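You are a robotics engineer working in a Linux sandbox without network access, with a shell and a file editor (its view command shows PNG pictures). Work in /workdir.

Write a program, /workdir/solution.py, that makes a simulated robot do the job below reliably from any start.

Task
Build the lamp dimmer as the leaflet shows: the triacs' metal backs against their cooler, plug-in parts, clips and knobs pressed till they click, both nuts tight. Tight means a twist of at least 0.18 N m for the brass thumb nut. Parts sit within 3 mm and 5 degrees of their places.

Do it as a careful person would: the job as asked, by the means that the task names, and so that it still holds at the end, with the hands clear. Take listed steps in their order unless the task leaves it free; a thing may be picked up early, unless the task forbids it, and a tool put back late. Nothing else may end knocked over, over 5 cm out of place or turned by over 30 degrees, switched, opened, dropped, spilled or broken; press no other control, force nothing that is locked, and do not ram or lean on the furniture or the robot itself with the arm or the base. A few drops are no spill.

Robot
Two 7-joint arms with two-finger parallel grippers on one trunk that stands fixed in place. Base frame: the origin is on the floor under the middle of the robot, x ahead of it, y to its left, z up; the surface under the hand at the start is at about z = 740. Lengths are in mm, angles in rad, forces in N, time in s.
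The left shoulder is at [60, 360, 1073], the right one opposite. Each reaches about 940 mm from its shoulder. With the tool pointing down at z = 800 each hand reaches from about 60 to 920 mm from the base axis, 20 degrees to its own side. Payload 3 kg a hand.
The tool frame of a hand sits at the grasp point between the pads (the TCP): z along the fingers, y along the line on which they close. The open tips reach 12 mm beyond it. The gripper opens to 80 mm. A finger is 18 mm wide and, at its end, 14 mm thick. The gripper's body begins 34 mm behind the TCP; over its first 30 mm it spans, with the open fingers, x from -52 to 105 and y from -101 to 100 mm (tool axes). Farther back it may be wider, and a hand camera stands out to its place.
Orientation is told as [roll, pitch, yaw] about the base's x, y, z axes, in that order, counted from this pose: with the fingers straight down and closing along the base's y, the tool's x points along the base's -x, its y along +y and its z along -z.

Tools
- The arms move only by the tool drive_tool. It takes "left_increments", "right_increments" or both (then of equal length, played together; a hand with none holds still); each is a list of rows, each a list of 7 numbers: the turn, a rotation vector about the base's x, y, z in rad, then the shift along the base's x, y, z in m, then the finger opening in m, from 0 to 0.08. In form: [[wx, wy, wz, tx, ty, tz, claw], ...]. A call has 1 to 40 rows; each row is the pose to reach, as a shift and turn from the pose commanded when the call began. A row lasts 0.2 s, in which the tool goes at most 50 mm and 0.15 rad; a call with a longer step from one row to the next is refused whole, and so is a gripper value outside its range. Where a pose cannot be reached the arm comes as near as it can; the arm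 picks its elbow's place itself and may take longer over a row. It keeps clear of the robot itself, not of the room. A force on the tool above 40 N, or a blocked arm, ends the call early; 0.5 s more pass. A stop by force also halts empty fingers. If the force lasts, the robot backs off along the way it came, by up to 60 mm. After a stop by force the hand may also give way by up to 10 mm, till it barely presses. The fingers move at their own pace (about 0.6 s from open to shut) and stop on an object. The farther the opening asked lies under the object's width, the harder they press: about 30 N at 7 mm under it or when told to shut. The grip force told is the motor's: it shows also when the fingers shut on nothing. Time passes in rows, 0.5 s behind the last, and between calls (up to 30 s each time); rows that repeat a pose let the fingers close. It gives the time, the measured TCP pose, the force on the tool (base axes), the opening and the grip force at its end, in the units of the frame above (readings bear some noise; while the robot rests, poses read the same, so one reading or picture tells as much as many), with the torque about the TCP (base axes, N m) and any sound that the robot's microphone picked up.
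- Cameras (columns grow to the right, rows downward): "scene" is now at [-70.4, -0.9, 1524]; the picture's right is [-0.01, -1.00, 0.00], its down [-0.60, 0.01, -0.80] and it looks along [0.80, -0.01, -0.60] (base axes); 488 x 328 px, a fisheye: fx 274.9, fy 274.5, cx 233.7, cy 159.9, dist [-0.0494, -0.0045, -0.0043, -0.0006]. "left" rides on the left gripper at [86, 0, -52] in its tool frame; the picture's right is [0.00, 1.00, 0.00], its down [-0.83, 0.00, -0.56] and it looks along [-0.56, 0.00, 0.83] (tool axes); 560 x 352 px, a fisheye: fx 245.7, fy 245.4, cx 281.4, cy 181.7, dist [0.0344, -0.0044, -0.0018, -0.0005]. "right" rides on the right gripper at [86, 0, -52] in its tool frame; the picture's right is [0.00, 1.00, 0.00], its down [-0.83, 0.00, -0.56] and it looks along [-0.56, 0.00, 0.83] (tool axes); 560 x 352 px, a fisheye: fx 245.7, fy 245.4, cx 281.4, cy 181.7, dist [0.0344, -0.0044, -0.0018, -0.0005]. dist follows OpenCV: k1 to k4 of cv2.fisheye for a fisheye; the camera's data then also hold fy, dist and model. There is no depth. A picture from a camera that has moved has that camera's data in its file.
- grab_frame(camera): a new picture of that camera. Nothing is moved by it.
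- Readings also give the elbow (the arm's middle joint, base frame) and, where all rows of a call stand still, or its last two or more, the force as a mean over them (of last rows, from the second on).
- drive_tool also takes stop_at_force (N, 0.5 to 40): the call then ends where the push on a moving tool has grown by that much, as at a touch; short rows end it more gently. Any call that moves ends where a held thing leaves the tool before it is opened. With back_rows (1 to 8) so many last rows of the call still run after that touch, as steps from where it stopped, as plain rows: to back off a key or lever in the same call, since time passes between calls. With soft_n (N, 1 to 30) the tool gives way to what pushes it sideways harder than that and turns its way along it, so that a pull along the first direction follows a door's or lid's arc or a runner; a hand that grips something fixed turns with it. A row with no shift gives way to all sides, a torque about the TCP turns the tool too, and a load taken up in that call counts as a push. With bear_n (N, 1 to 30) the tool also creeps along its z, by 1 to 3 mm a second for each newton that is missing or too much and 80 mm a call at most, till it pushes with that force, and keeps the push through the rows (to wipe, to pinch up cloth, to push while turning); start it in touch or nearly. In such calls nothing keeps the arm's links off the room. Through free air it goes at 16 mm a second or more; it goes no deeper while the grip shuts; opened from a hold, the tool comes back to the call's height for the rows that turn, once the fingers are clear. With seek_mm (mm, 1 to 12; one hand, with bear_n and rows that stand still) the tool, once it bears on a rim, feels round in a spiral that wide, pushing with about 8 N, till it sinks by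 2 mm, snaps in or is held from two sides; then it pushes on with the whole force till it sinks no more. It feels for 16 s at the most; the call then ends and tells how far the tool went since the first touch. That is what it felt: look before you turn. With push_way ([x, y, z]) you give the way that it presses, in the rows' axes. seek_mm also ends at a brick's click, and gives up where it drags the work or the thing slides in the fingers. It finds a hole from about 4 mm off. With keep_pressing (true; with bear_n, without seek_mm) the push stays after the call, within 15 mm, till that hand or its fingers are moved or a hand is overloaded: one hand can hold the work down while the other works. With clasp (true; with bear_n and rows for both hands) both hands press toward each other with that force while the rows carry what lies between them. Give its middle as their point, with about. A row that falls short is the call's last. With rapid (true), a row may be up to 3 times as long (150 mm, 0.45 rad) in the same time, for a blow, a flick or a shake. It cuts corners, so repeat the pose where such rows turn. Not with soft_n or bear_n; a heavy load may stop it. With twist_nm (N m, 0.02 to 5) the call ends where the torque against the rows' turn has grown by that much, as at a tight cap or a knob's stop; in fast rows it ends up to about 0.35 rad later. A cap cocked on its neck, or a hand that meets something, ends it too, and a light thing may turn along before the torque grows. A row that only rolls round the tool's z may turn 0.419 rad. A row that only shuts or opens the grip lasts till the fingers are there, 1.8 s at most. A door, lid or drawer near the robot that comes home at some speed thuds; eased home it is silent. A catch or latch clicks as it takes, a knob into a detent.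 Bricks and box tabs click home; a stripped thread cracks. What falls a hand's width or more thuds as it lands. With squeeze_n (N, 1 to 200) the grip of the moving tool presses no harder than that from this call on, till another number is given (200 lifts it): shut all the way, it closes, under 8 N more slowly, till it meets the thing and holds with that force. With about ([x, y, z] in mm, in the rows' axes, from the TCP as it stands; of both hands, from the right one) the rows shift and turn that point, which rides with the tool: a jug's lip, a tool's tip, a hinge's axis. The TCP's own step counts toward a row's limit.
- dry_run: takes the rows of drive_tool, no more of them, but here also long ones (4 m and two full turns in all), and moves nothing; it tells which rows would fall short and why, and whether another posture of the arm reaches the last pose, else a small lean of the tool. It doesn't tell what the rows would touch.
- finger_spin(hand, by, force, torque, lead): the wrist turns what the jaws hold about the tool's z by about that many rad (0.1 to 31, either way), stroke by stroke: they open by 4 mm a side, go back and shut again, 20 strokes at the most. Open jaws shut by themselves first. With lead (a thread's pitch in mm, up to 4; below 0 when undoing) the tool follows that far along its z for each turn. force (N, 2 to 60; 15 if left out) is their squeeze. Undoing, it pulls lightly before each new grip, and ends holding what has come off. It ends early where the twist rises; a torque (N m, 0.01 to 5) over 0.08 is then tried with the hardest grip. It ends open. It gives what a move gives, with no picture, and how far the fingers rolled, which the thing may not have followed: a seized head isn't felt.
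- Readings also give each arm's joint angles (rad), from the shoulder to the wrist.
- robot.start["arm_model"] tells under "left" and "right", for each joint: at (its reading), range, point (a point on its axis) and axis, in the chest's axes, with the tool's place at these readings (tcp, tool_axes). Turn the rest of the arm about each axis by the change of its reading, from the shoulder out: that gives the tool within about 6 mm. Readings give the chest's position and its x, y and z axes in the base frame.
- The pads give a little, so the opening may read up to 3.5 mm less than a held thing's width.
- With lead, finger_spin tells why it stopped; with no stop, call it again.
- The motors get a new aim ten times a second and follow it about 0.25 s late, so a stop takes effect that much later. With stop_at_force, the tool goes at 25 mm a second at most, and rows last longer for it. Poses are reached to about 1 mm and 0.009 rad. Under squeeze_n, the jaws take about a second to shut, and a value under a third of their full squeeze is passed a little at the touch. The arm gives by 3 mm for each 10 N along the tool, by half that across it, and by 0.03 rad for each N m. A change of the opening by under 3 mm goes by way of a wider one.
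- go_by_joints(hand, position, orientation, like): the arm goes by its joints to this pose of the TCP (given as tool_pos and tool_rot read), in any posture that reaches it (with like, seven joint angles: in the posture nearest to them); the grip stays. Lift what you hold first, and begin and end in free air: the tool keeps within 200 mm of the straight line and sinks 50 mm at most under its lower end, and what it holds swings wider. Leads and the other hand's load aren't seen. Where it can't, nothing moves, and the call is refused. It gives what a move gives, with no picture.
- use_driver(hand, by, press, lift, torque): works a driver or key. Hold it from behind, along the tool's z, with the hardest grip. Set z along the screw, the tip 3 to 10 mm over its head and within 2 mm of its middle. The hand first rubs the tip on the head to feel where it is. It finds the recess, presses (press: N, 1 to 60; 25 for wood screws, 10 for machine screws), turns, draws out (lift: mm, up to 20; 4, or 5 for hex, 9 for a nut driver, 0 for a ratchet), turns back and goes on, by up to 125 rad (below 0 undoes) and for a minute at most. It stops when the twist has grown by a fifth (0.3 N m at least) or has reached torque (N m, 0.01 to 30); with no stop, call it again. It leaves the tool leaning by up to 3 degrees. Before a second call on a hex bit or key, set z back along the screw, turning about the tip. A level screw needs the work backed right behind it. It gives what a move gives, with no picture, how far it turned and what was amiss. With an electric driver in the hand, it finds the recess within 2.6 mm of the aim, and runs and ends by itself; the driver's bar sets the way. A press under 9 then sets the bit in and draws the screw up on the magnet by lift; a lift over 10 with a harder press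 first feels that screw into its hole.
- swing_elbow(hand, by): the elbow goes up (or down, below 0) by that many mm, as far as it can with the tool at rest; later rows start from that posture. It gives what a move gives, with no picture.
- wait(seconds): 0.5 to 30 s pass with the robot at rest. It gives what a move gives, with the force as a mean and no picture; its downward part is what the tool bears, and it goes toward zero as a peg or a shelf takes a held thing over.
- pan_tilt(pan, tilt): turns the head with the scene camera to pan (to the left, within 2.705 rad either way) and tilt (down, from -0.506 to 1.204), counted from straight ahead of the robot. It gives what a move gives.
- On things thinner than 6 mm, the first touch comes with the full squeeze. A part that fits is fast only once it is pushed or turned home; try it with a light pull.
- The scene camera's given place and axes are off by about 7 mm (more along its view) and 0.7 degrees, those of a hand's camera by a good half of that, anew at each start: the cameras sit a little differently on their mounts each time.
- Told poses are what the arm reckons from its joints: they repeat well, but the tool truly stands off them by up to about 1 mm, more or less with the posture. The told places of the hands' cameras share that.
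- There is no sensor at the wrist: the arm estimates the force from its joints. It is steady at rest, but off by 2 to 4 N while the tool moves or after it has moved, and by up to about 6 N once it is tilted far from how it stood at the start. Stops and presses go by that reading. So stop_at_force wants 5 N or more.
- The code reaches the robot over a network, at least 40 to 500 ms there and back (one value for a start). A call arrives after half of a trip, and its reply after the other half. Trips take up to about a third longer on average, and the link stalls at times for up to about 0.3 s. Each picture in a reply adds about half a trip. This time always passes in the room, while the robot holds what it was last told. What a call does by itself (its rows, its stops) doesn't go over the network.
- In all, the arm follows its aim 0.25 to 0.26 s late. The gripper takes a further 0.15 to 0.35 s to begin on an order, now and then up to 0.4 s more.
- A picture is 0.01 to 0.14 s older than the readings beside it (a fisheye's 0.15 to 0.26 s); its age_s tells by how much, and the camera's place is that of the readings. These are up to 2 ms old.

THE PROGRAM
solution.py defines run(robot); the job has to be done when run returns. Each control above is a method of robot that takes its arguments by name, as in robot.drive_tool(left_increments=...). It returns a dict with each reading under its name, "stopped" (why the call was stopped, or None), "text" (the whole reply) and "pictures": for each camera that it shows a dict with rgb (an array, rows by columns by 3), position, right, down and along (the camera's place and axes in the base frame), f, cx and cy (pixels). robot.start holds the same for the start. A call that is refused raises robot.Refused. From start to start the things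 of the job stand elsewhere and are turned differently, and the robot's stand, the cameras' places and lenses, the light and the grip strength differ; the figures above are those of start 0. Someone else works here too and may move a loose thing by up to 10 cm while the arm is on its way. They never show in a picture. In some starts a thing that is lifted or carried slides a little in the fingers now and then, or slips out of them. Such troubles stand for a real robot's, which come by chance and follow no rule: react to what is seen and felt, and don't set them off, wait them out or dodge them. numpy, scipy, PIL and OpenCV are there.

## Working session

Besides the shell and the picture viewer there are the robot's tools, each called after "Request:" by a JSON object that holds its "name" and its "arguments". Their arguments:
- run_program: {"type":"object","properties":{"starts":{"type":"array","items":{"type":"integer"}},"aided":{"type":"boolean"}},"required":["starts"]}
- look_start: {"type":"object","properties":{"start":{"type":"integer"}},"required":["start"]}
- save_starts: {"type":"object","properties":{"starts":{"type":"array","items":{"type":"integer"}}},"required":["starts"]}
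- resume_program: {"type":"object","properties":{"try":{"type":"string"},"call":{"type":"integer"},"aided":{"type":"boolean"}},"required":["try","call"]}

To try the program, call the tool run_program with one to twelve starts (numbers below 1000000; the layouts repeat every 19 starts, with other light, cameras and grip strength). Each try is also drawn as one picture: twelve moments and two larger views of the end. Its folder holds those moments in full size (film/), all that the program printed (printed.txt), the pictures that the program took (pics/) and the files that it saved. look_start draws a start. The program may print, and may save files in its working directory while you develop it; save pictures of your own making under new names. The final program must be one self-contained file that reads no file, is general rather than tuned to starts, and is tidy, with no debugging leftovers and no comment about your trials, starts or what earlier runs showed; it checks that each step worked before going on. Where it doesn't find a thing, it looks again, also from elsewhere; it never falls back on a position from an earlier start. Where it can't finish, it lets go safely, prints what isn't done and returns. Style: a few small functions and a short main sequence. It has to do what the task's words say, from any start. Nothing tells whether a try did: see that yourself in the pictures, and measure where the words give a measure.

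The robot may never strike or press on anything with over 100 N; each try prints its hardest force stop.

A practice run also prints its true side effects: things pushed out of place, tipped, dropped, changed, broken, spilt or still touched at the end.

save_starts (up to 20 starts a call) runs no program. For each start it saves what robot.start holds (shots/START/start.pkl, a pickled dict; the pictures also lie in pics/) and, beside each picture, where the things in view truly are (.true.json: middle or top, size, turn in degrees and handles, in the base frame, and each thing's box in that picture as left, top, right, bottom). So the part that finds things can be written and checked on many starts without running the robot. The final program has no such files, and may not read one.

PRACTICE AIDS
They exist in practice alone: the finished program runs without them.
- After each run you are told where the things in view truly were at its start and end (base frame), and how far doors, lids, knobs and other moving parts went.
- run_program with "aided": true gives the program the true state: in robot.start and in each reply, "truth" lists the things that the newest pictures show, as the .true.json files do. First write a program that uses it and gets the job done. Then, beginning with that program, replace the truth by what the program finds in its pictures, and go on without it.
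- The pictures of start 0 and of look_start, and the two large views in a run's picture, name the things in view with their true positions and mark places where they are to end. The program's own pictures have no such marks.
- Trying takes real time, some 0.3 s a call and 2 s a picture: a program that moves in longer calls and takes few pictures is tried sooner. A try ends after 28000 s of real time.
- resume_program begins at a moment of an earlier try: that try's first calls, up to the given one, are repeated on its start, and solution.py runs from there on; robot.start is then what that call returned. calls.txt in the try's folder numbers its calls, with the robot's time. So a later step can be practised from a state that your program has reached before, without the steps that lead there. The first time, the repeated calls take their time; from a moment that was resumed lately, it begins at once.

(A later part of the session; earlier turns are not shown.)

```bash
cd /workdir; sed -n 1,420p src/h_steps.py
```

```text
# ---------------------------------------------------------------- finding a part

def survey(cell, views, ruled_out=()):
    """Finds the loose parts anew, the large ones first."""
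    cell.loose = []
    levels = (28, 38, 50) * bool(cell.built) + (85,) * any(part.shape is COVER for part in cell.built)
    for large in True, False:
        wanted = [kind for kind in missing(cell) if (kind.shape.radius > 40) == large]
        if wanted:
            cell.loose += spot(wanted, views, cell.things(), cell.ground, levels, ruled_out)


def study(cell, part):
    """Looks at a part from several sides till its pose is certain; returns the views, or None if it is not there."""
    arm = cell.arms[int(apply(inv(cell.kit), part.middle[None])[0, 0] > 0)]
    cell.park(cell.other(arm))
    views, target = [], apply(part.T, part.shape.skin[0][::12])
    while len(views) < 5:
        cell.travel(arm, *cell.viewpoint(arm, target, 110 + part.shape.radius / 2, views))
        views.append(cell.look(arm))
        if len(views) > 1:
            best, *rivals = discover(part, views, cell.things(part), cell.ground.prior(part.shape))
            rivals = [rival for rival in rivals if rival.score > best.score - 120]
            if best.is_there and best.edge_fit > .42 and not rivals or not best.is_there and len(views) > 2:
                break
            if best.is_there:
                points, colours, _ = part.shape.skin
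                telling = np.isin(colours, (COLOUR['pin'], COLOUR['metal']))
                part.T, target = best.T, np.vstack([apply(each.T, points[telling | ~telling.any()][::6]) for each in [best] + rivals])
    if best.is_there:
        part.T = best.T
        return views


def find(cell, kind, afresh):
    """A loose part of a kind, close views of it and its seat. The bench is searched again where a part is missing."""
    seats, ruled_out = np.array(cell.open_seats(kind)), []
    for shifted in None, 25, -25, 50:
        if shifted:
            survey(cell, [view for arm in cell.arms for view in sweep(cell, arm, shifted)], ruled_out)
        known = sorted((part for part in cell.loose if part.kind is kind), key=lambda part: apart(part.T, seats)[0].min())
        for part in known if shifted or len(known) == len(seats) and not afresh else []:
            views = study(cell, part)
            if views:
                return part, views, seats[apart(part.T, seats)[0].argmin()]
            cell.loose.remove(part)
            ruled_out.append(part)
            if not shifted:
                break
    raise Trouble(f'no {kind.name} is to be seen')


# ---------------------------------------------------------------- taking and leaving a part

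def grasp(cell, part, grip, views=()):
    """From a pose behind the grip, closes in on the part under the camera's eye and takes hold."""
    arm = grip.arm
    for back in 25, 0:
        views = [*views, cell.look(arm)]
        seen = track(part, views[-1:], cell.things(part))
        if not seen.is_there or norm(seen.middle - part.middle) > 5:
            raise Trouble(f'the {part.kind.name} is not where it was')
        part.T = measure(part, views, cell.things(part), 1, 1.5)[0]
        goal = part.T @ grip.G @ shift(z=-back)
        touched = arm.move(goal, stop_at_force=10, rest=1)['stopped']
        if touched and apart(arm.T, goal)[0] > 2:
            raise Trouble(f'the hand met something on its way to the {part.kind.name}')
    arm.steer(arm.T @ shift(z=-.5) if touched else goal)
    arm.move(opening=0, squeeze_n=30)
    if not -4 < arm.width - grip.width < 2.5:
        raise Trouble(f'the fingers did not close on the {part.kind.name} as planned')
    arm.held, arm.grip = part, inv(arm.T) @ part.T
    arm.grip[1, 3] = inv(grip.G)[1, 3]


def pick(cell, part, grip, views):
    arm = grip.arm
    cell.park(cell.other(arm))
    arm.move(opening=grip.opening)
    cell.travel(arm, grip.tool @ shift(z=-60))
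    grasp(cell, part, grip, [view for view in views if view.arm is arm])
    carry(arm, shift(z=25) @ arm.aim, shift(z=75) @ arm.aim, pace=15)


def carry(arm, *poses, **options):
    if arm.move(*poses, **options)['stopped']:
        raise Trouble(f'the {arm.held.kind.name} was not carried on: {arm.reply["stopped"]}')


def in_hand(cell, arm, views):
    """Measures how the part sits in the fingers."""
    part = arm.held
    seen = track(part, views, cell.things(part), (1, .6, 1), (1.5, 2.5, 1.5), arm.T)
    if seen.fit < .36:
        raise Trouble(f'the {part.kind.name} does not sit in the fingers as it did')
    part.T, arm.grip = seen.T, inv(arm.T) @ seen.T


def release(arm, opening, back=60):
    """Lets go and draws the hand back."""
    arm.held = None
    arm.move(opening=opening)
    arm.move(arm.aim @ shift(z=-20), arm.aim @ shift(z=-back), pace=20)


def shake_off(cell, arm):
    """Lets go of something that may be hooked on a finger, opening as wide as there is room for."""
    things, width = cell.fixed + cell.built + cell.other(arm).body(), round(arm.width)
    for back in 12, 48:
        roomy = [more for more in (22, 16, 10) if gaps(hand(min(width + more, 80)), arm.aim[None], things)[0] > .5]
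        arm.held = None
        arm.move(opening=width + max(roomy, default=6))
        arm.move(arm.aim @ shift(z=-back), pace=15)


def hand_over(cell, part, first, second, places):
    """Passes the part to the other hand; returns that hand's grip."""
    giver, taker = first.arm, second.arm
    T, q_first, q_second = meeting(cell, part, first, second) or (None,) * 3
    if T is None:
        raise Trouble('the hands cannot meet')
    taker.move(opening=second.width + 8)
    cell.travel(giver, T @ first.G, q_first)
    waiting = T @ second.G @ shift(z=-65)
    cell.travel(taker, waiting, taker.solve(waiting[None], q_second)[0][0])
    in_hand(cell, giver, [cell.look(giver), cell.look(taker)])
    near = [place.changed(cost=place.cost + apart(place.G, second.G)[1] / 10) for place in places
            if place.arm is taker and place.width == second.width and apart(place.G, second.G)[1] < 35]
    choices = pairings([first.changed(G=inv(giver.grip))], near)
    if not choices:
        raise Trouble(f'the {part.kind.name} cannot be handed over as it sits')
    second = choices[0][2]
    taker.move(part.T @ second.G @ shift(z=-50), rest=1)
    grasp(cell, part, second)
    release(giver, first.width + 8, 70)
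    cell.park(giver)
    return second


def push(arm, depth, force):
    """Pushes straight down by up to a depth, or till a force is reached; tells whether something clicked."""
    reply = arm.move(shift(z=-depth) @ arm.aim, stop_at_force=force, pace=3, rest=2)
    return 'snap' in reply.get('heard', '')


def put_down(cell, arm, shunned=()):
    """Leaves the held part at a free place."""
    cell.park(cell.other(arm))
    tool = free_place(cell, arm, shunned)
    cell.travel(arm, shift(z=50) @ tool)
    if not arm.move(shift(z=5) @ tool, stop_at_force=7)['stopped']:
        push(arm, 33, 6)
    release(arm, arm.width + 8)


def reach_for(cell, arm, tool):
    """Brings the shut fingertips to just over a pose."""
    cell.park(cell.other(arm))
    arm.move(opening=0, squeeze_n=10)
    cell.travel(arm, shift(z=50) @ tool)
    arm.move(shift(z=12) @ tool, stop_at_force=10)


def shove(cell, part, arm, tool, step):
    """Pushes a part along the ground with the side of the shut fingertips."""
    reach_for(cell, arm, tool)
    if not arm.move(tool, stop_at_force=8, pace=4, rest=1)['stopped']:
        arm.move(step @ tool, stop_at_force=9, pace=4)
    gone, way = norm((arm.T - tool)[:2, 3]), unit(step[:3, 3])
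    arm.move(shift(*-2 * way) @ arm.aim, shift(*-2 * way[:2], 50) @ arm.aim, pace=15)
    part.T = shift(*way * max(gone - 4, 0)) @ part.T


def set_aside(cell, part, views=None, shunned=()):
    """Lifts a part to a free place."""
    views = views or study(cell, part)
    for grip in pick_options(cell, part, least_gap=-.9)[:1] if views else []:
        pick(cell, part, grip, views)
        put_down(cell, grip.arm, shunned)


def remedies(cell, part, views):
    """The ways to get a part out of a tight spot, with their costs: to lift it, to push it or to lift a neighbour away."""
    found = [(grip.cost, set_aside, part, views) for grip in pick_options(cell, part, least_gap=-.9)[:1]]
    if found and found[0][0] < 6:
        return found
    for arm, tool, step in itertools.islice(ways_out(cell, part), 0 if part.kind.large else 12):
        found.append((3 + norm(step[:3, 3]) / 60 + pick_cost(cell, part, step @ part.T), shove, part, arm, tool, step))
    near = [(gaps(part.shape, part.T[None], [other], 130)[0], other) for other in cell.loose if other is not part]
    for gap, other in sorted(near, key=lambda pair: pair[0] - 60 * pair[1].kind.large)[:3]:
        if gap < 130 and pick_cost(cell, other, other.T) < 20:
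            found.append((3 + gap / 60 + pick_cost(cell, part, part.T, other), set_aside, other, None, [part]))
    return found


def make_room(cell, part, views):
    """Tries one of the best remedies for a part that cannot be taken as it lies."""
    for _, remedy, *details in sorted(remedies(cell, part, views), key=lambda choice: choice[0] + 2 * RANDOM.random())[:1]:
        remedy(cell, *details)


# ---------------------------------------------------------------- seating a part

def registered(cell, arm):
    """A new view whose camera pose is corrected on the board, or on the kit while the board is not in."""
    view, mark = cell.look(arm), (cell.built + cell.fixed)[0]
    others = cell.things(mark) + view.hands
    step, _ = adjust(lambda step: [(view, view.T @ nudge(step), mark, others)], [1] * 3 + [.005] * 3, (5, 3, 2, 2))
    view.T = view.T @ nudge(step)
    return view


def bring(cell, arm, seat):
    """Carries the part to just over its seat; returns the arms whose cameras can watch it there."""
    part, watcher, entry = arm.held, cell.other(arm), arm.held.kind.entry
    cell.travel(arm, shift(z=entry + 35) @ seat @ inv(arm.grip))
    in_hand(cell, arm, [cell.look(arm)])
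    if gaps(hand(round(arm.width)), (seat @ inv(arm.grip))[None], cell.things(part))[0] < -1.5:
        raise Trouble(f'the {part.kind.name} has slid too far in the fingers')
    carry(arm, shift(z=entry + 8) @ seat @ inv(arm.grip), stop_at_force=10)
    points = part.shape.skin[0][::4]
    x, _, z = apply(arm.grip, points).T
    way = [Thing(thing.shape, shift(z=up) @ thing.T) for thing in arm.body() + [part] for up in (-entry - 8, -entry / 2, 45 - entry)]
    watcher.move(opening=80)
    try:
        cell.travel(watcher, *cell.viewpoint(watcher, apply(part.T, points[(np.abs(x) > 9) | (z > 12)][::2]),
                                             110 + part.shape.radius / 2, along=arm.T[:3, 1], avoid=way))
        return cell.arms
    except Trouble:
        cell.park(watcher)
        return [arm]


def line_up(cell, arm, eyes, goal):
    """Brings the held part exactly to a pose, watched by the cameras of some arms."""
    for _ in range(3):
        in_hand(cell, arm, [registered(cell, each) for each in eyes])
        mm, degrees = apart(arm.held.T, goal)
        arm.steer(goal @ inv(arm.grip))
        if mm < 1.2 and degrees < 2:
            break


def insert(cell, arm, eyes, seat):
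    """Lowers the held part into its seat, feeling for the way in where it catches; tells whether it clicked."""
    part, kind = arm.held, arm.held.kind
    enough = kind.entry - (3 if kind.clicks else 1.5) if kind.fastened else 2.5

    def left():
        return part.T[2, 3] - seat[2, 3]

    for _ in range(3):
        line_up(cell, arm, eyes, shift(z=kind.entry + 5) @ seat)
        clicked = push(arm, left() + 2, 7) | (kind.clicks and push(arm, left() + 4, 15))
        caught = not clicked and left() > enough
        if caught:
            clicked = 'snap' in arm.move(bear_n=12, seek_mm=3, push_way=[0, 0, -1], rest=4).get('heard', '')
            clicked |= push(arm, left() + 2, 12 if kind.clicks else 7)
        if kind.clicks and not clicked and -3 < left() < enough:
            clicked = push(arm, left() + 8, 28)
        if not clicked and (caught or kind.clicks):
            in_hand(cell, arm, [registered(cell, each) for each in eyes])
        if clicked or height_in_seat(part, seat) < enough:
            return clicked
        carry(arm, shift(z=kind.entry + 5 - left()) @ arm.aim, pace=8)
    raise Trouble(f'the {kind.name} does not go in')


def height_in_seat(part, seat):
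    """How far a part that has found its seat still stands over it; infinite if it lies beside it or askew."""
    off = part.middle - apply(seat, part.shape.middle[None])[0]
    askew = apart(part.T @ part.kind.same, seat)[1].min() > (15 if part.kind.folds > 2 else 10)
    return np.inf if askew or norm(off[:2]) > 3 or not -4 < off[2] < part.kind.entry + 2 else off[2]


def press_home(cell, part, seat):
    """Presses on the part with the shut fingertips; it has to click, or to lie as low as it can."""
    part.pressed = True
    for arm, tool in touches(cell, part, fingertips(top_of(Part(part.kind, seat))))[:1]:
        reach_for(cell, arm, tool)
        clicked = push(arm, 16, 15) or push(arm, 12, 28)
        left = arm.T[2, 3] - tool[2, 3]
        arm.move(shift(z=50) @ arm.aim)
        if abs(left) < (3.5 if clicked else 2):
            return
    raise Trouble(f'the {part.kind.name} cannot be pressed home')


def tighten(cell, arm, part, seat):
    """Runs the nut down its stud till the twist stops it; the tool is set upright over the stud for each run.

    The fingers may slip on a tight nut at the higher torque, so past the thread's end the lower one is asked."""
    cell.park(cell.other(arm))
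    left = 2 * np.pi * (part.T[2, 3] - seat[2, 3] + 2)
    arm.held, height = None, arm.T[2, 3] - seat[2, 3] if arm.held else 17
    for _ in range(9):
        place = seat[:2, 3] + np.clip((arm.T - seat)[:2, 3], -.7, .7)
        arm.steer(pose([*place, seat[2, 3] + height], upright(arm.T)[:3, :3]), squeeze_n=200)
        reply = arm.read(cell.robot.finger_spin(hand=arm.side, by=float(np.clip(left, 4, 12)), force=25,
                                                torque=.32 if left > 0 else .23, lead=1))
        arm.aim, height, left = arm.T, 17, left - float(reply['fingers rolled'])
        arm.move(opening=38)
        if left < 18 and any(word in (reply['stopped'] or '') for word in ('twist', 'too hard')):
            return
    raise Trouble('the nut does not get tight')


def put_in(cell, part, views, seat):
    """Takes a part, turns it upright if need be and puts it into its seat; tells whether it is fast there."""
    places = seat_options(cell, part, seat)
    first, grip = plan(cell, part, places) or (None, None)
    if not first:
        make_room(cell, part, views)
        raise Trouble(f'the {part.kind.name} had no room to be taken')
    pick(cell, part, first, views)
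    if grip.arm is not first.arm:
        grip = hand_over(cell, part, first, grip, places)
    arm, eyes = grip.arm, bring(cell, grip.arm, grip.seat)
    fast, part.pressed = insert(cell, arm, eyes, grip.seat), False
    if part.shape is NUT:
        tighten(cell, arm, part, seat)
        part.T, eyes, fast = seat, [arm], True
    release(arm, max(grip.opening, arm.opening))
    seen = track(part, [registered(cell, each) for each in eyes], cell.things(part))
    part.T = seen.T
    if not seen.is_there or np.isinf(height_in_seat(part, seat)):
        raise Trouble(f'the {part.kind.name} did not stay in its seat')
    return fast


def fasten(cell, part, seat):
    """Gets a part home that stands loose in its seat."""
    if part.kind.clicks:
        return press_home(cell, part, seat)
    for grip in seat_options(cell, part, seat)[:1]:
        cell.park(cell.other(grip.arm))
        grip.arm.move(opening=38)
        cell.travel(grip.arm, shift(z=50) @ grip.tool)
        tighten(cell, grip.arm, part, seat)
        return release(grip.arm, 38)
    raise Trouble('the nut is out of reach')


def seat_part(cell, part, views, seat):
    """Sees to it that a part is fast in its seat."""
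    standing = height_in_seat(part, seat) < (99 if part.kind.fastened else 2.5) and not part.pressed
    fast = not standing and put_in(cell, part, views, seat)
    low = height_in_seat(part, seat) < 2.8
    if part.kind.fastened and not (fast and low):
        fasten(cell, part, seat)
    elif not low:
        raise Trouble(f'the {part.kind.name} is not all the way down')
    part.T, part.pressed = part.T if part.shape is BOARD else seat, False
    cell.loose.remove(part)
    cell.built.append(part)


# ---------------------------------------------------------------- the job

def clear_hands(cell):
    """Gets both hands empty and out of the way."""
    for arm in sorted(cell.arms, key=lambda arm: arm.held is not None):
        arm.move()
        if arm.held and (arm.width < 2 or arm.squeeze < 5):
            cell.loose = [part for part in cell.loose if part is not arm.held]
            arm.held = None
        if arm.held and not cell.other(arm).held:
            carry(arm, shift(z=max(cell.kit[2, 3] + 100 - lowest(arm.held, arm.held.T), 0)) @ arm.aim, pace=15)
            put_down(cell, arm)
        elif arm.held or arm.squeeze > 5 and arm.width > 2:
            shake_off(cell, arm)
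        elif arm.room(arm.q[None], cell.obstacles(arm))[0] < 20:
            release(arm, arm.opening if arm.width > 2 else 0)
        cell.park(arm)


def build_in(cell, kind):
    """Seats one part of a kind, starting again after each mishap."""
    for attempt in range(ATTEMPTS):
        try:
            if attempt:
                clear_hands(cell)
            return seat_part(cell, *find(cell, kind, afresh=attempt % 4 == 3))
        except (Trouble, cell.robot.Refused) as trouble:
            print(f'Starting again with the {kind.name}: {trouble}')
    raise Trouble(f'a {kind.name} could not be built in')


def doubt_clicked_parts(cell):
    """After the pop of something coming loose, counts the clicked parts that lie on top as loose again."""
    if any(arm.heard_pop for arm in cell.arms):
        for part in [part for part in cell.built if part.kind.clicks and touches(cell, part, fingertips(top_of(part)))]:
            cell.built.remove(part)
            cell.loose.append(part)
    for arm in cell.arms:
        arm.heard_pop = False


def missing(cell):
    """The kinds of the parts that are not yet built in, in the leaflet's order."""
    return [kind for kind in KINDS.values() for _ in cell.open_seats(kind)]


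def leave(cell):
    """Ends with empty hands; what cannot be carried to a free place is set down where it is."""
    try:
        clear_hands(cell)
    except (Trouble, cell.robot.Refused):
        for arm in cell.arms:
            if arm.held:
                arm.move(shift(z=-300) @ arm.aim, stop_at_force=6)
                release(arm, arm.width + 8)


def run(robot):
    cell = Cell(robot)
    try:
        survey(cell, get_bearings(cell))
```

```bash
cd /workdir; sed -n 420,430p src/h_steps.py; cat src/c_vision.py src/d_kinds.py
```

```text
        survey(cell, get_bearings(cell))
        for _ in range(3 * len(missing(cell))):
            if missing(cell):
                build_in(cell, missing(cell)[0])
                doubt_clicked_parts(cell)
    except (Trouble, robot.Refused) as trouble:
        print(f'Giving up, as {trouble}.')
    leave(cell)
    if missing(cell):
        print('Not built in:', ', '.join(kind.name for kind in missing(cell)))


# ---------------------------------------------------------------- pictures

class View:
    """A picture with its camera's pose and the robot's hands as they stood in it."""

    def __init__(self, picture, T, hands, white):
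        self.rgb = picture['rgb'].astype(np.float32) / np.float32(white)
        self.T, self.hands = T, hands
        self.focal, self.centre = np.array([picture['f'], picture['fy']]), np.array([picture['cx'], picture['cy']])
        self.bend = np.r_[picture['dist'][::-1], 1]

    @property
    def eye(self):
        return self.T[:3, 3]

    def pixels(self, points):
        """Where points of the camera's frame show."""
        radius = np.maximum(np.hypot(points[..., 0], points[..., 1]), 1e-9)
        angle = np.arctan2(radius, points[..., 2])
        return self.centre + self.focal * points[..., :2] * (angle * np.polyval(self.bend, angle ** 2) / radius)[..., None]

    def project(self, points):
        return self.pixels((points - self.eye) @ self.T[:3, :3])

    def rays(self, pixels):
        flat = (pixels - self.centre) / self.focal
        angle = bent = norm(flat)
        for _ in range(3):
            angle = bent / np.polyval(self.bend, angle ** 2)
        return np.concatenate([unit(flat) * np.sin(angle)[..., None], np.cos(angle)[..., None]], -1) @ self.T[:3, :3].T

    def shows(self, pixels, rim=4):
        size = np.array(self.rgb.shape[1::-1])
        return ((pixels > rim) & (pixels < size - 1 - rim)).all(-1) & (norm(pixels - self.centre) < 278 - rim)

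    def colours(self, pixels):
        """The colours at a table of pixel positions."""
        return cv2.remap(self.rgb, pixels.astype(np.float32), None, cv2.INTER_CUBIC, borderMode=cv2.BORDER_REPLICATE)


# ---------------------------------------------------------------- measuring by edges

def outline(view, thing, others, most=500):
    """The thing's edges that the view shows: points in its frame, pixels, normals, expected contrasts."""
    eye = (view.eye - thing.T[:3, 3]) @ thing.T[:3, :3]
    point, tangent, left, right = thing.shape.edges.swapaxes(0, 1)
    faces_a, faces_b = ((eye - point) * left).sum(1) > 0, ((eye - point) * right).sum(1) > 0
    glass = thing.shape.solids[0].colour == 'glass'
    keep = np.flatnonzero((faces_a != faces_b) | ((faces_a | glass) & ((left * right).sum(1) < .8)))
    world = apply(thing.T, point[keep])
    pixel = view.project(world)
    along = view.project(world + tangent[keep] @ thing.T[:3, :3].T * .1) - pixel
    inside = np.flatnonzero(view.shows(pixel) & (norm(along) > .04 * view.focal[0] / norm(world - view.eye)))
    inside = inside[::len(inside) // most + 1]
    point, world, pixel, normal = point[keep][inside], world[inside], pixel[inside], unit(along[inside]) @ [[0, 1], [-1, 0]]
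    rays = view.rays(np.vstack([pixel + normal * side for side in (-.9, 0, .9)]))
    depth, colour = (a.reshape(3, -1) for a in cast([thing, *others], view.eye, rays))
    free = depth[1] > norm(world - view.eye) - 1
    contrast = TINT[colour[2]] - TINT[colour[0]]
    contrast[(colour[[0, 2]] <= COLOUR['metal']).any(0)] = 0
    return point[free], pixel[free], normal[free], contrast[free]


def match(view, pixel, normal, contrast, reach):
    """How far along its normal the best edge of the picture lies from each point, and how clear it is."""
    steps = np.arange(-reach - 1.5, reach + 1.75, .5)
    line = pixel[:, None] + normal[:, None] * steps[:, None]
    side = (normal @ [[0, -1], [1, 0]])[:, None]
    strip = sum(view.colours(line + side * k) for k in (-1, 0, 1)) / 3
    slope = strip[:, 3:-1] + strip[:, 4:] - strip[:, 1:-3] - strip[:, :-4]
    size = norm(contrast)[:, None]
    answer = np.where(size > .1, np.einsum('nsc,nc->ns', slope, unit(contrast)), .6 * norm(slope))
    peak = (answer[:, 1:-1] >= answer[:, :-2]) & (answer[:, 1:-1] > answer[:, 2:])
    clear = np.clip(answer[:, 1:-1] * peak / (.25 + .5 * size), 0, None)
    clear = clear ** 2 / (clear ** 2 + .1)
    best = (clear * (1 - .5 * (steps[3:-3] / reach) ** 2)).argmax(1)
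    row = np.arange(len(best))
    a, b, c = (answer[row, best + k] for k in range(3))
    offset = steps[3:-3][best] + .25 * np.clip((c - a) / np.maximum(2 * b - a - c, 1e-6), -1, 1)
    return offset, clear[row, best]


def adjust(sights, spread, reaches):
    """Finds the step that lays model edges on picture edges, and how well they then agree.

    sights(step) lists (view, camera's pose, thing, things round it); spread is how large each number
    of the step may be expected to be; reaches are the search widths in pixels, round by round."""
    step, spread = np.zeros(len(spread)), np.asarray(spread, float)
    for reach in reaches:
        found = []
        for view, camera, thing, others in sights(step):
            kept, view.T = view.T, camera
            point, pixel, normal, contrast = outline(view, thing, others)
            view.T = kept
            offset, clear = match(view, pixel, normal, contrast, reach) if len(point) else (np.zeros(0),) * 2
            found.append((point, pixel + normal * offset[:, None], normal, clear))

        def misses(trial):
            return np.concatenate([((view.pixels(apply(inv(camera) @ thing.T, point)) - target) * normal).sum(1)
                                   for (view, camera, thing, _), (point, target, normal, _) in zip(sights(trial), found)])

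        clear, miss = np.concatenate([f[3] for f in found]), misses(step)
        slopes = np.array([(misses(step + row) - miss) * 1e3 for row in np.diag(spread * 1e-3)]).T
        change = np.zeros(len(step))
        for width in np.array([.8, .6, .45, .35, .3, .3]) * reach:
            weight = clear / (1 + ((miss + slopes @ change) / width) ** 2) ** 2 * 4 / reach ** 2
            curvature = slopes.T * weight @ slopes + np.eye(len(step))
            change = -np.linalg.solve(curvature, slopes.T * weight @ miss + step / spread)
        step, miss = step + change * spread, miss + slopes @ change
    return step, clear / (1 + (miss / .8) ** 4)


def measure(thing, views, others, mm=1.5, degrees=4., axes=np.eye(4), reaches=(3, 2, 2)):
    """The thing's pose as its edges give it, and the evidence of each edge point."""
    centre = pose(thing.middle, axes[:3, :3])

    def moved(step):
        return centre @ nudge(step) @ inv(centre) @ thing.T

    def sights(step):
        trial = Thing(thing.shape, moved(step))
        return [(view, view.T, trial, others + view.hands) for view in views]

    step, evidence = adjust(sights, spreads(mm, degrees), reaches)
    return moved(step), evidence


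def spreads(mm, degrees):
    return np.r_[np.ones(3) * mm, np.ones(3) * np.radians(degrees)]


# ---------------------------------------------------------------- the kinds of parts

class Kind:
    """A kind of part.

    It is looked for by a colour, at some heights over the mat, leaning by up to tilt; folds turns about z
    leave it the same. Its seats lie in the board's frame; entry is how far over a seat it first touches."""

    def __init__(self, name, shape, colour, heights, tilt, folds, seats, entry, clicks=False):
        self.name, self.shape, self.colour, self.heights = name, shape, COLOUR[colour], heights
        self.folds, self.entry, self.clicks, self.large = folds, entry, clicks, shape.radius > 60
        self.fastened = clicks or shape is NUT
        self.seats = [shift(seats[0] * side, *seats[1:]) for side in (BOTH if seats[0] else (1,))]
        self.same = np.array([turn('z', 360 * k / folds) for k in range(folds)])
        marks = np.vstack([s.corners for s in shape.solids if s.colour == colour][:1 if colour == 'green' else None])
        self.mark, self.reach = (marks.min(0) + marks.max(0)) / 2, np.sqrt(np.sort(np.ptp(marks, axis=0))[1:].prod()) / 3.5
        step = 8 if self.large else 20
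        ups = np.vstack([[0, 0, 1], directions(41000 // step ** 2)])
        ups = np.array([frame(up) for up in ups[ups[:, 2] >= np.cos(np.radians(tilt))]])
        self.turns = (ups[:, None] @ [turn('z', a) for a in range(0, 360 // folds, step)]).reshape(-1, 4, 4) @ shift(*-self.mark)


# In the order of the leaflet.
KINDS = {kind.name: kind for kind in (
    Kind('board', BOARD, 'green', (8, 45), 50, 1, (0, 0, 0), 68),
    Kind('triac', TRIAC, 'slate', (-2, 26), 180, 1, (22, 26, 14), 12, clicks=True),
    Kind('cooler', COOLER, 'black', (8, 26), 180, 1, (0, 41.3, 0), 21),
    Kind('clip', CLIP, 'blue', (-2, 8), 180, 2, (22, 27.7, 22.4), 13, clicks=True),
    Kind('choke', CHOKE, 'coil', (-2, 8, 17), 180, 2, (58, -4, 9.9), 8, clicks=True),
    Kind('fuse', FUSE, 'red', (-2, 8, 17), 180, 2, (0, -43, 9.4), 8, clicks=True),
    Kind('capacitor', CAPACITOR, 'yellow', (-2, 8, 17), 180, 2, (21, -11, 9.8), 8, clicks=True),
    Kind('cover', COVER, 'black', (86, 130, 175), 30, 1, (0, 0, -9.8), 83),
    Kind('nut', NUT, 'brass', (-2, 8), 180, 18, (85, 0, 57.4), 9),
    Kind('knob', KNOB, 'black', (-2, 8), 180, 18, (40, -43, 60.2), 13, clicks=True))}


class Part(Thing):
    """A part of the dimmer, with how well the pictures agreed with its pose."""

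    def __init__(self, kind, T):
        super().__init__(kind.shape, T)
        self.kind, self.pressed, self.score, self.colour_fit, self.edge_fit = kind, False, 0, 0, 0

    @property
    def mark(self):
        return apply(self.T, self.kind.mark[None])[0]

    @property
    def fit(self):
        return self.edge_fit + self.colour_fit / 8

    @property
    def is_there(self):
        return self.edge_fit > .22 and self.colour_fit > .4 and self.fit > .5


class Ground:
    """The heights of the fixed things, to tell how well a pose rests on them."""

    def __init__(self, kit):
        grid = np.stack([*np.meshgrid(np.arange(-600., 600, 2), np.arange(-300., 500, 2), indexing='ij')], -1).reshape(-1, 2)
        things = [Thing(shape, np.eye(4)) for shape in (KIT, *HOLDERS)]
        depth = cast(things, np.c_[grid + 1, np.full(len(grid), 200.)], np.tile([0., 0, -1], (len(grid), 1)))[0]
        height = np.maximum(200 - depth, -8).reshape(600, 400)
        self.low, self.high, self.back = cv2.erode(height, np.ones((4, 4))), cv2.dilate(height, np.ones((5, 5))), inv(kit)
        self.kit = kit

    def prior(self, shape):
        """A cost for poses that sink into the ground or hang over it; pins may stick in foam."""
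        points = shape.wire[::len(shape.wire) // 120 + 1]

        def cost(poses):
            x, y, z = np.moveaxis(apply(self.back @ poses, points), -1, 0)
            cell = np.clip(x / 2 + 300, 0, 599).astype(int), np.clip(y / 2 + 150, 0, 399).astype(int)
            sunk = (np.minimum(self.low[cell], np.where(points[:, 2] < -1.7, 0, 99)) - z).max(1)
            hung = (z - self.high[cell]).min(1)
            return -min(shape.radius, 25) * (np.clip(sunk - .7, 0, 20) * 3 + np.clip(hung - 1.2, 0, 4) * 1.5)
        return cost


CUBE = np.array([pose(axes=axes) for axes in Rotation.create_group('O').as_matrix()])


def settle(kind, poses, patches, views, things, prior, *leeway):
    """Lays the first few different poses exactly on the edges; returns them as parts, best first."""
    parts, reaches = [], (14, 10, 7, 5, 3, 2, 2) if kind.large else (6, 4, 3, 2, 2) if kind.shape is COOLER else (3, 2, 2)
    for _ in range(3):
        if len(poses):
            T, evidence = measure(Thing(kind.shape, poses[0]), views, things, *leeway, reaches=reaches)
            poses = poses[apart(poses[:, None] @ kind.same, poses[0])[1].min(1) > 15]
            part, (gain, area) = Part(kind, T), fitness(kind.shape, patches, T[None])[:, 0]
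            part.score, part.colour_fit, part.edge_fit = gain + prior(T[None])[0], gain / (area + 20), evidence.sum() / (len(evidence) + 10)
            parts.append(part)
    parts.sort(key=lambda part: -part.score * (part.edge_fit if kind.large else 1))
    return parts[:1] + [part for part in parts if apart(part.T @ kind.same, parts[0].T)[1].min() > 25]


def track(part, views, things, mm=1., degrees=2., axes=np.eye(4)):
    """The part where the views show it: likely within the spreads of where it was, but maybe several times as far."""
    patches = [Patch(view, part.middle, part.shape.radius + 8 * np.max(mm) + 4, things) for view in views]
    centre, spread = pose(part.middle, axes[:3, :3]), spreads(mm, degrees)

    def prior(poses):
        change = inv(centre) @ poses @ inv(part.T) @ centre
        step = np.c_[change[:, :3, 3], Rotation.from_matrix(change[:, :3, :3]).as_rotvec()]
        return -1.5 * part.shape.radius * np.log1p((step / spread) ** 2 / 2).sum(1)

    same = settle(part.kind, part.T[None], patches, views, things, prior, mm, np.divide(degrees, 2), axes)[0]
    if part.kind.large:
        return same
    steps = RANDOM.normal(size=(800, 6)) * spread ** 2 / spreads(np.max(mm), np.max(degrees)) * np.linspace(0, 6, 800)[:, None]
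    poses, _ = climb(part.shape, patches, centre @ nudge(steps) @ inv(centre) @ part.T, np.max(mm), np.max(degrees), prior, 5, 14)
    moved = settle(part.kind, poses, patches, views, things, prior, mm, np.divide(degrees, 2), axes)[0]
    return moved if moved.score > same.score and moved.edge_fit > .8 * same.edge_fit else same


def scan(kind, place, views, things, prior):
    """Rough poses, in any turn, of a part whose coloured body lies near a place; also their scores and the patches."""
    patches = [Patch(view, place, norm(kind.shape.corners - kind.mark).max() + kind.reach + 6, things) for view in views]
    return *climb(kind.shape, patches, shift(*place) @ kind.turns, kind.reach * .6, 5 if kind.large else 12, prior, 8, 24 if kind.large else 12), patches


def discover(guess, views, things, prior):
    """The likely poses of a part that lies near a guess, in any turn, as parts."""
    kind, large = guess.kind, guess.kind.large
    poses, _, patches = scan(kind, guess.mark, views, things, prior)
    flips = shift(*kind.mark) @ (np.array([turn('z', 0), turn('z', 180)]) if large else CUBE) @ shift(*-kind.mark)
    starts = [poses, poses[0] @ flips, guess.T @ flips, shift(*Part(kind, poses[0]).mark) @ kind.turns]
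    poses, _ = climb(kind.shape, patches, np.vstack(starts), kind.reach * .3, 4 if large else 9, prior, 14, 20)
    return settle(kind, poses, patches, views, things, prior)


def warm_places(kinds, views, things, kit, levels):
    """Places where the kinds' colours show in all views and nothing known explains them."""
    xs, ys = np.arange(-560., 560, 3), np.arange(-200., 290, 3)
    planes = {z: apply(kit, np.stack([*np.meshgrid(xs, ys, indexing='ij'), np.full((len(xs), len(ys)), z)], -1))
              for kind in kinds for z in kind.heights + levels}
    heat, weights = {(kind, z): 0 for kind in kinds for z in kind.heights + levels}, dict.fromkeys(planes, .05)
    for view in views:
        grid = np.stack(np.meshgrid(*(np.arange(0., size, 2) for size in view.rgb.shape[1::-1])), -1)
        _, depth, gain = gains(view, view.rays(grid), things)
        for z, points in planes.items():
            where, far = (view.project(points) / 2).astype(np.float32), norm(points - view.eye)
            weight = (cv2.remap(depth.reshape(grid.shape[:2]), where, None, cv2.INTER_NEAREST) > far - 25) * (250 / far) ** 3
            weights[z] = weights[z] + weight
            for kind in (kind for kind in kinds if (kind, z) in heat):
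                heat[kind, z] += weight * cv2.remap(np.maximum(gain[:, kind.colour], -.5).reshape(grid.shape[:2]), where, None, cv2.INTER_LINEAR)
    sky = points.reshape(-1, 3) + [0, 0, 400 - z]
    roof = 400 - cast(things, sky, np.tile([0., 0, -1], (len(sky), 1)))[0].reshape(len(xs), len(ys))
    for kind in kinds:
        for heights in [[z] for z in kind.heights] if kind.large else [kind.heights + levels]:
            maps = np.array([cv2.GaussianBlur(heat[kind, z] / weights[z], None, kind.reach / 4)
                             * (roof < z + 5) * (z in kind.heights or roof > 11) for z in heights])
            top, reach = maps.max(0), 2 * int(kind.reach / 2) + 3
            peaks = np.argwhere((top == cv2.dilate(top, np.ones((reach, reach)))) & (top > .1))
            for i, j in sorted(peaks, key=lambda peak: -top[tuple(peak)])[:2 * len(kind.seats) + 8]:
                yield kind, planes[heights[maps[:, i, j].argmax()]][i, j]


def best_views(views, place, things, count):
    """The nearest views in which nothing known hides a place."""
    def hidden(view):
        return cast(things + view.hands, view.eye, unit(place - view.eye)[None])[0][0] < norm(place - view.eye) - 15
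    return sorted((view for view in views if view.shows(view.project(place), 15) and not hidden(view)),
                  key=lambda view: norm(place - view.eye))[:count]


def spot(wanted, views, things, ground, levels=(), ruled_out=()):
    """Finds parts of the wanted kinds, which are listed once for each part; on the kit also at more levels."""
    guesses, found, wanted = [], [], list(wanted)
    for kind, place in warm_places(list(dict.fromkeys(wanted)), views, things, ground.kit, levels):
        near = best_views(views, place, things, 5)
        if near:
            poses, score, _ = scan(kind, place, near, things, ground.prior(kind.shape))
            guesses.append((score[0], Part(kind, poses[0]), near))
    doubtful = []

    def take(part):
        if part.kind in wanted and not overlaps(part, found + things + [old for old in ruled_out if old.kind is part.kind]):
            wanted.remove(part.kind)
            found.append(part)

    for score, part, near in sorted(guesses, key=lambda guess: -guess[0]):
        on_table = abs(apply(ground.back, part.middle[None])[0, 0]) < 590 - part.shape.radius
        if part.kind in wanted and score > 100 and on_table and not overlaps(part, found):
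            part = discover(part, near, things + found, ground.prior(part.shape))[0]
            if part.is_there:
                take(part) if part.edge_fit > .38 else doubtful.append(part)
    for part in sorted(doubtful, key=lambda part: -part.edge_fit):
        take(part)
    return found


def overlaps(part, others):
    """Whether a pose is taken by another part, or is that of a picture on the leaflet."""
    parts = [other for other in others if isinstance(other, Part) and other.shape is not COVER]
    leaflet = [other for other in others if other.shape is LEAFLET]
    return (any(norm(part.middle - other.middle) < 10 for other in parts) or gaps(part.shape, part.T[None], parts)[0] < -3
            or gaps(part.shape, part.T[None], leaflet)[0] < (-12 if part.kind.large else 4))
```

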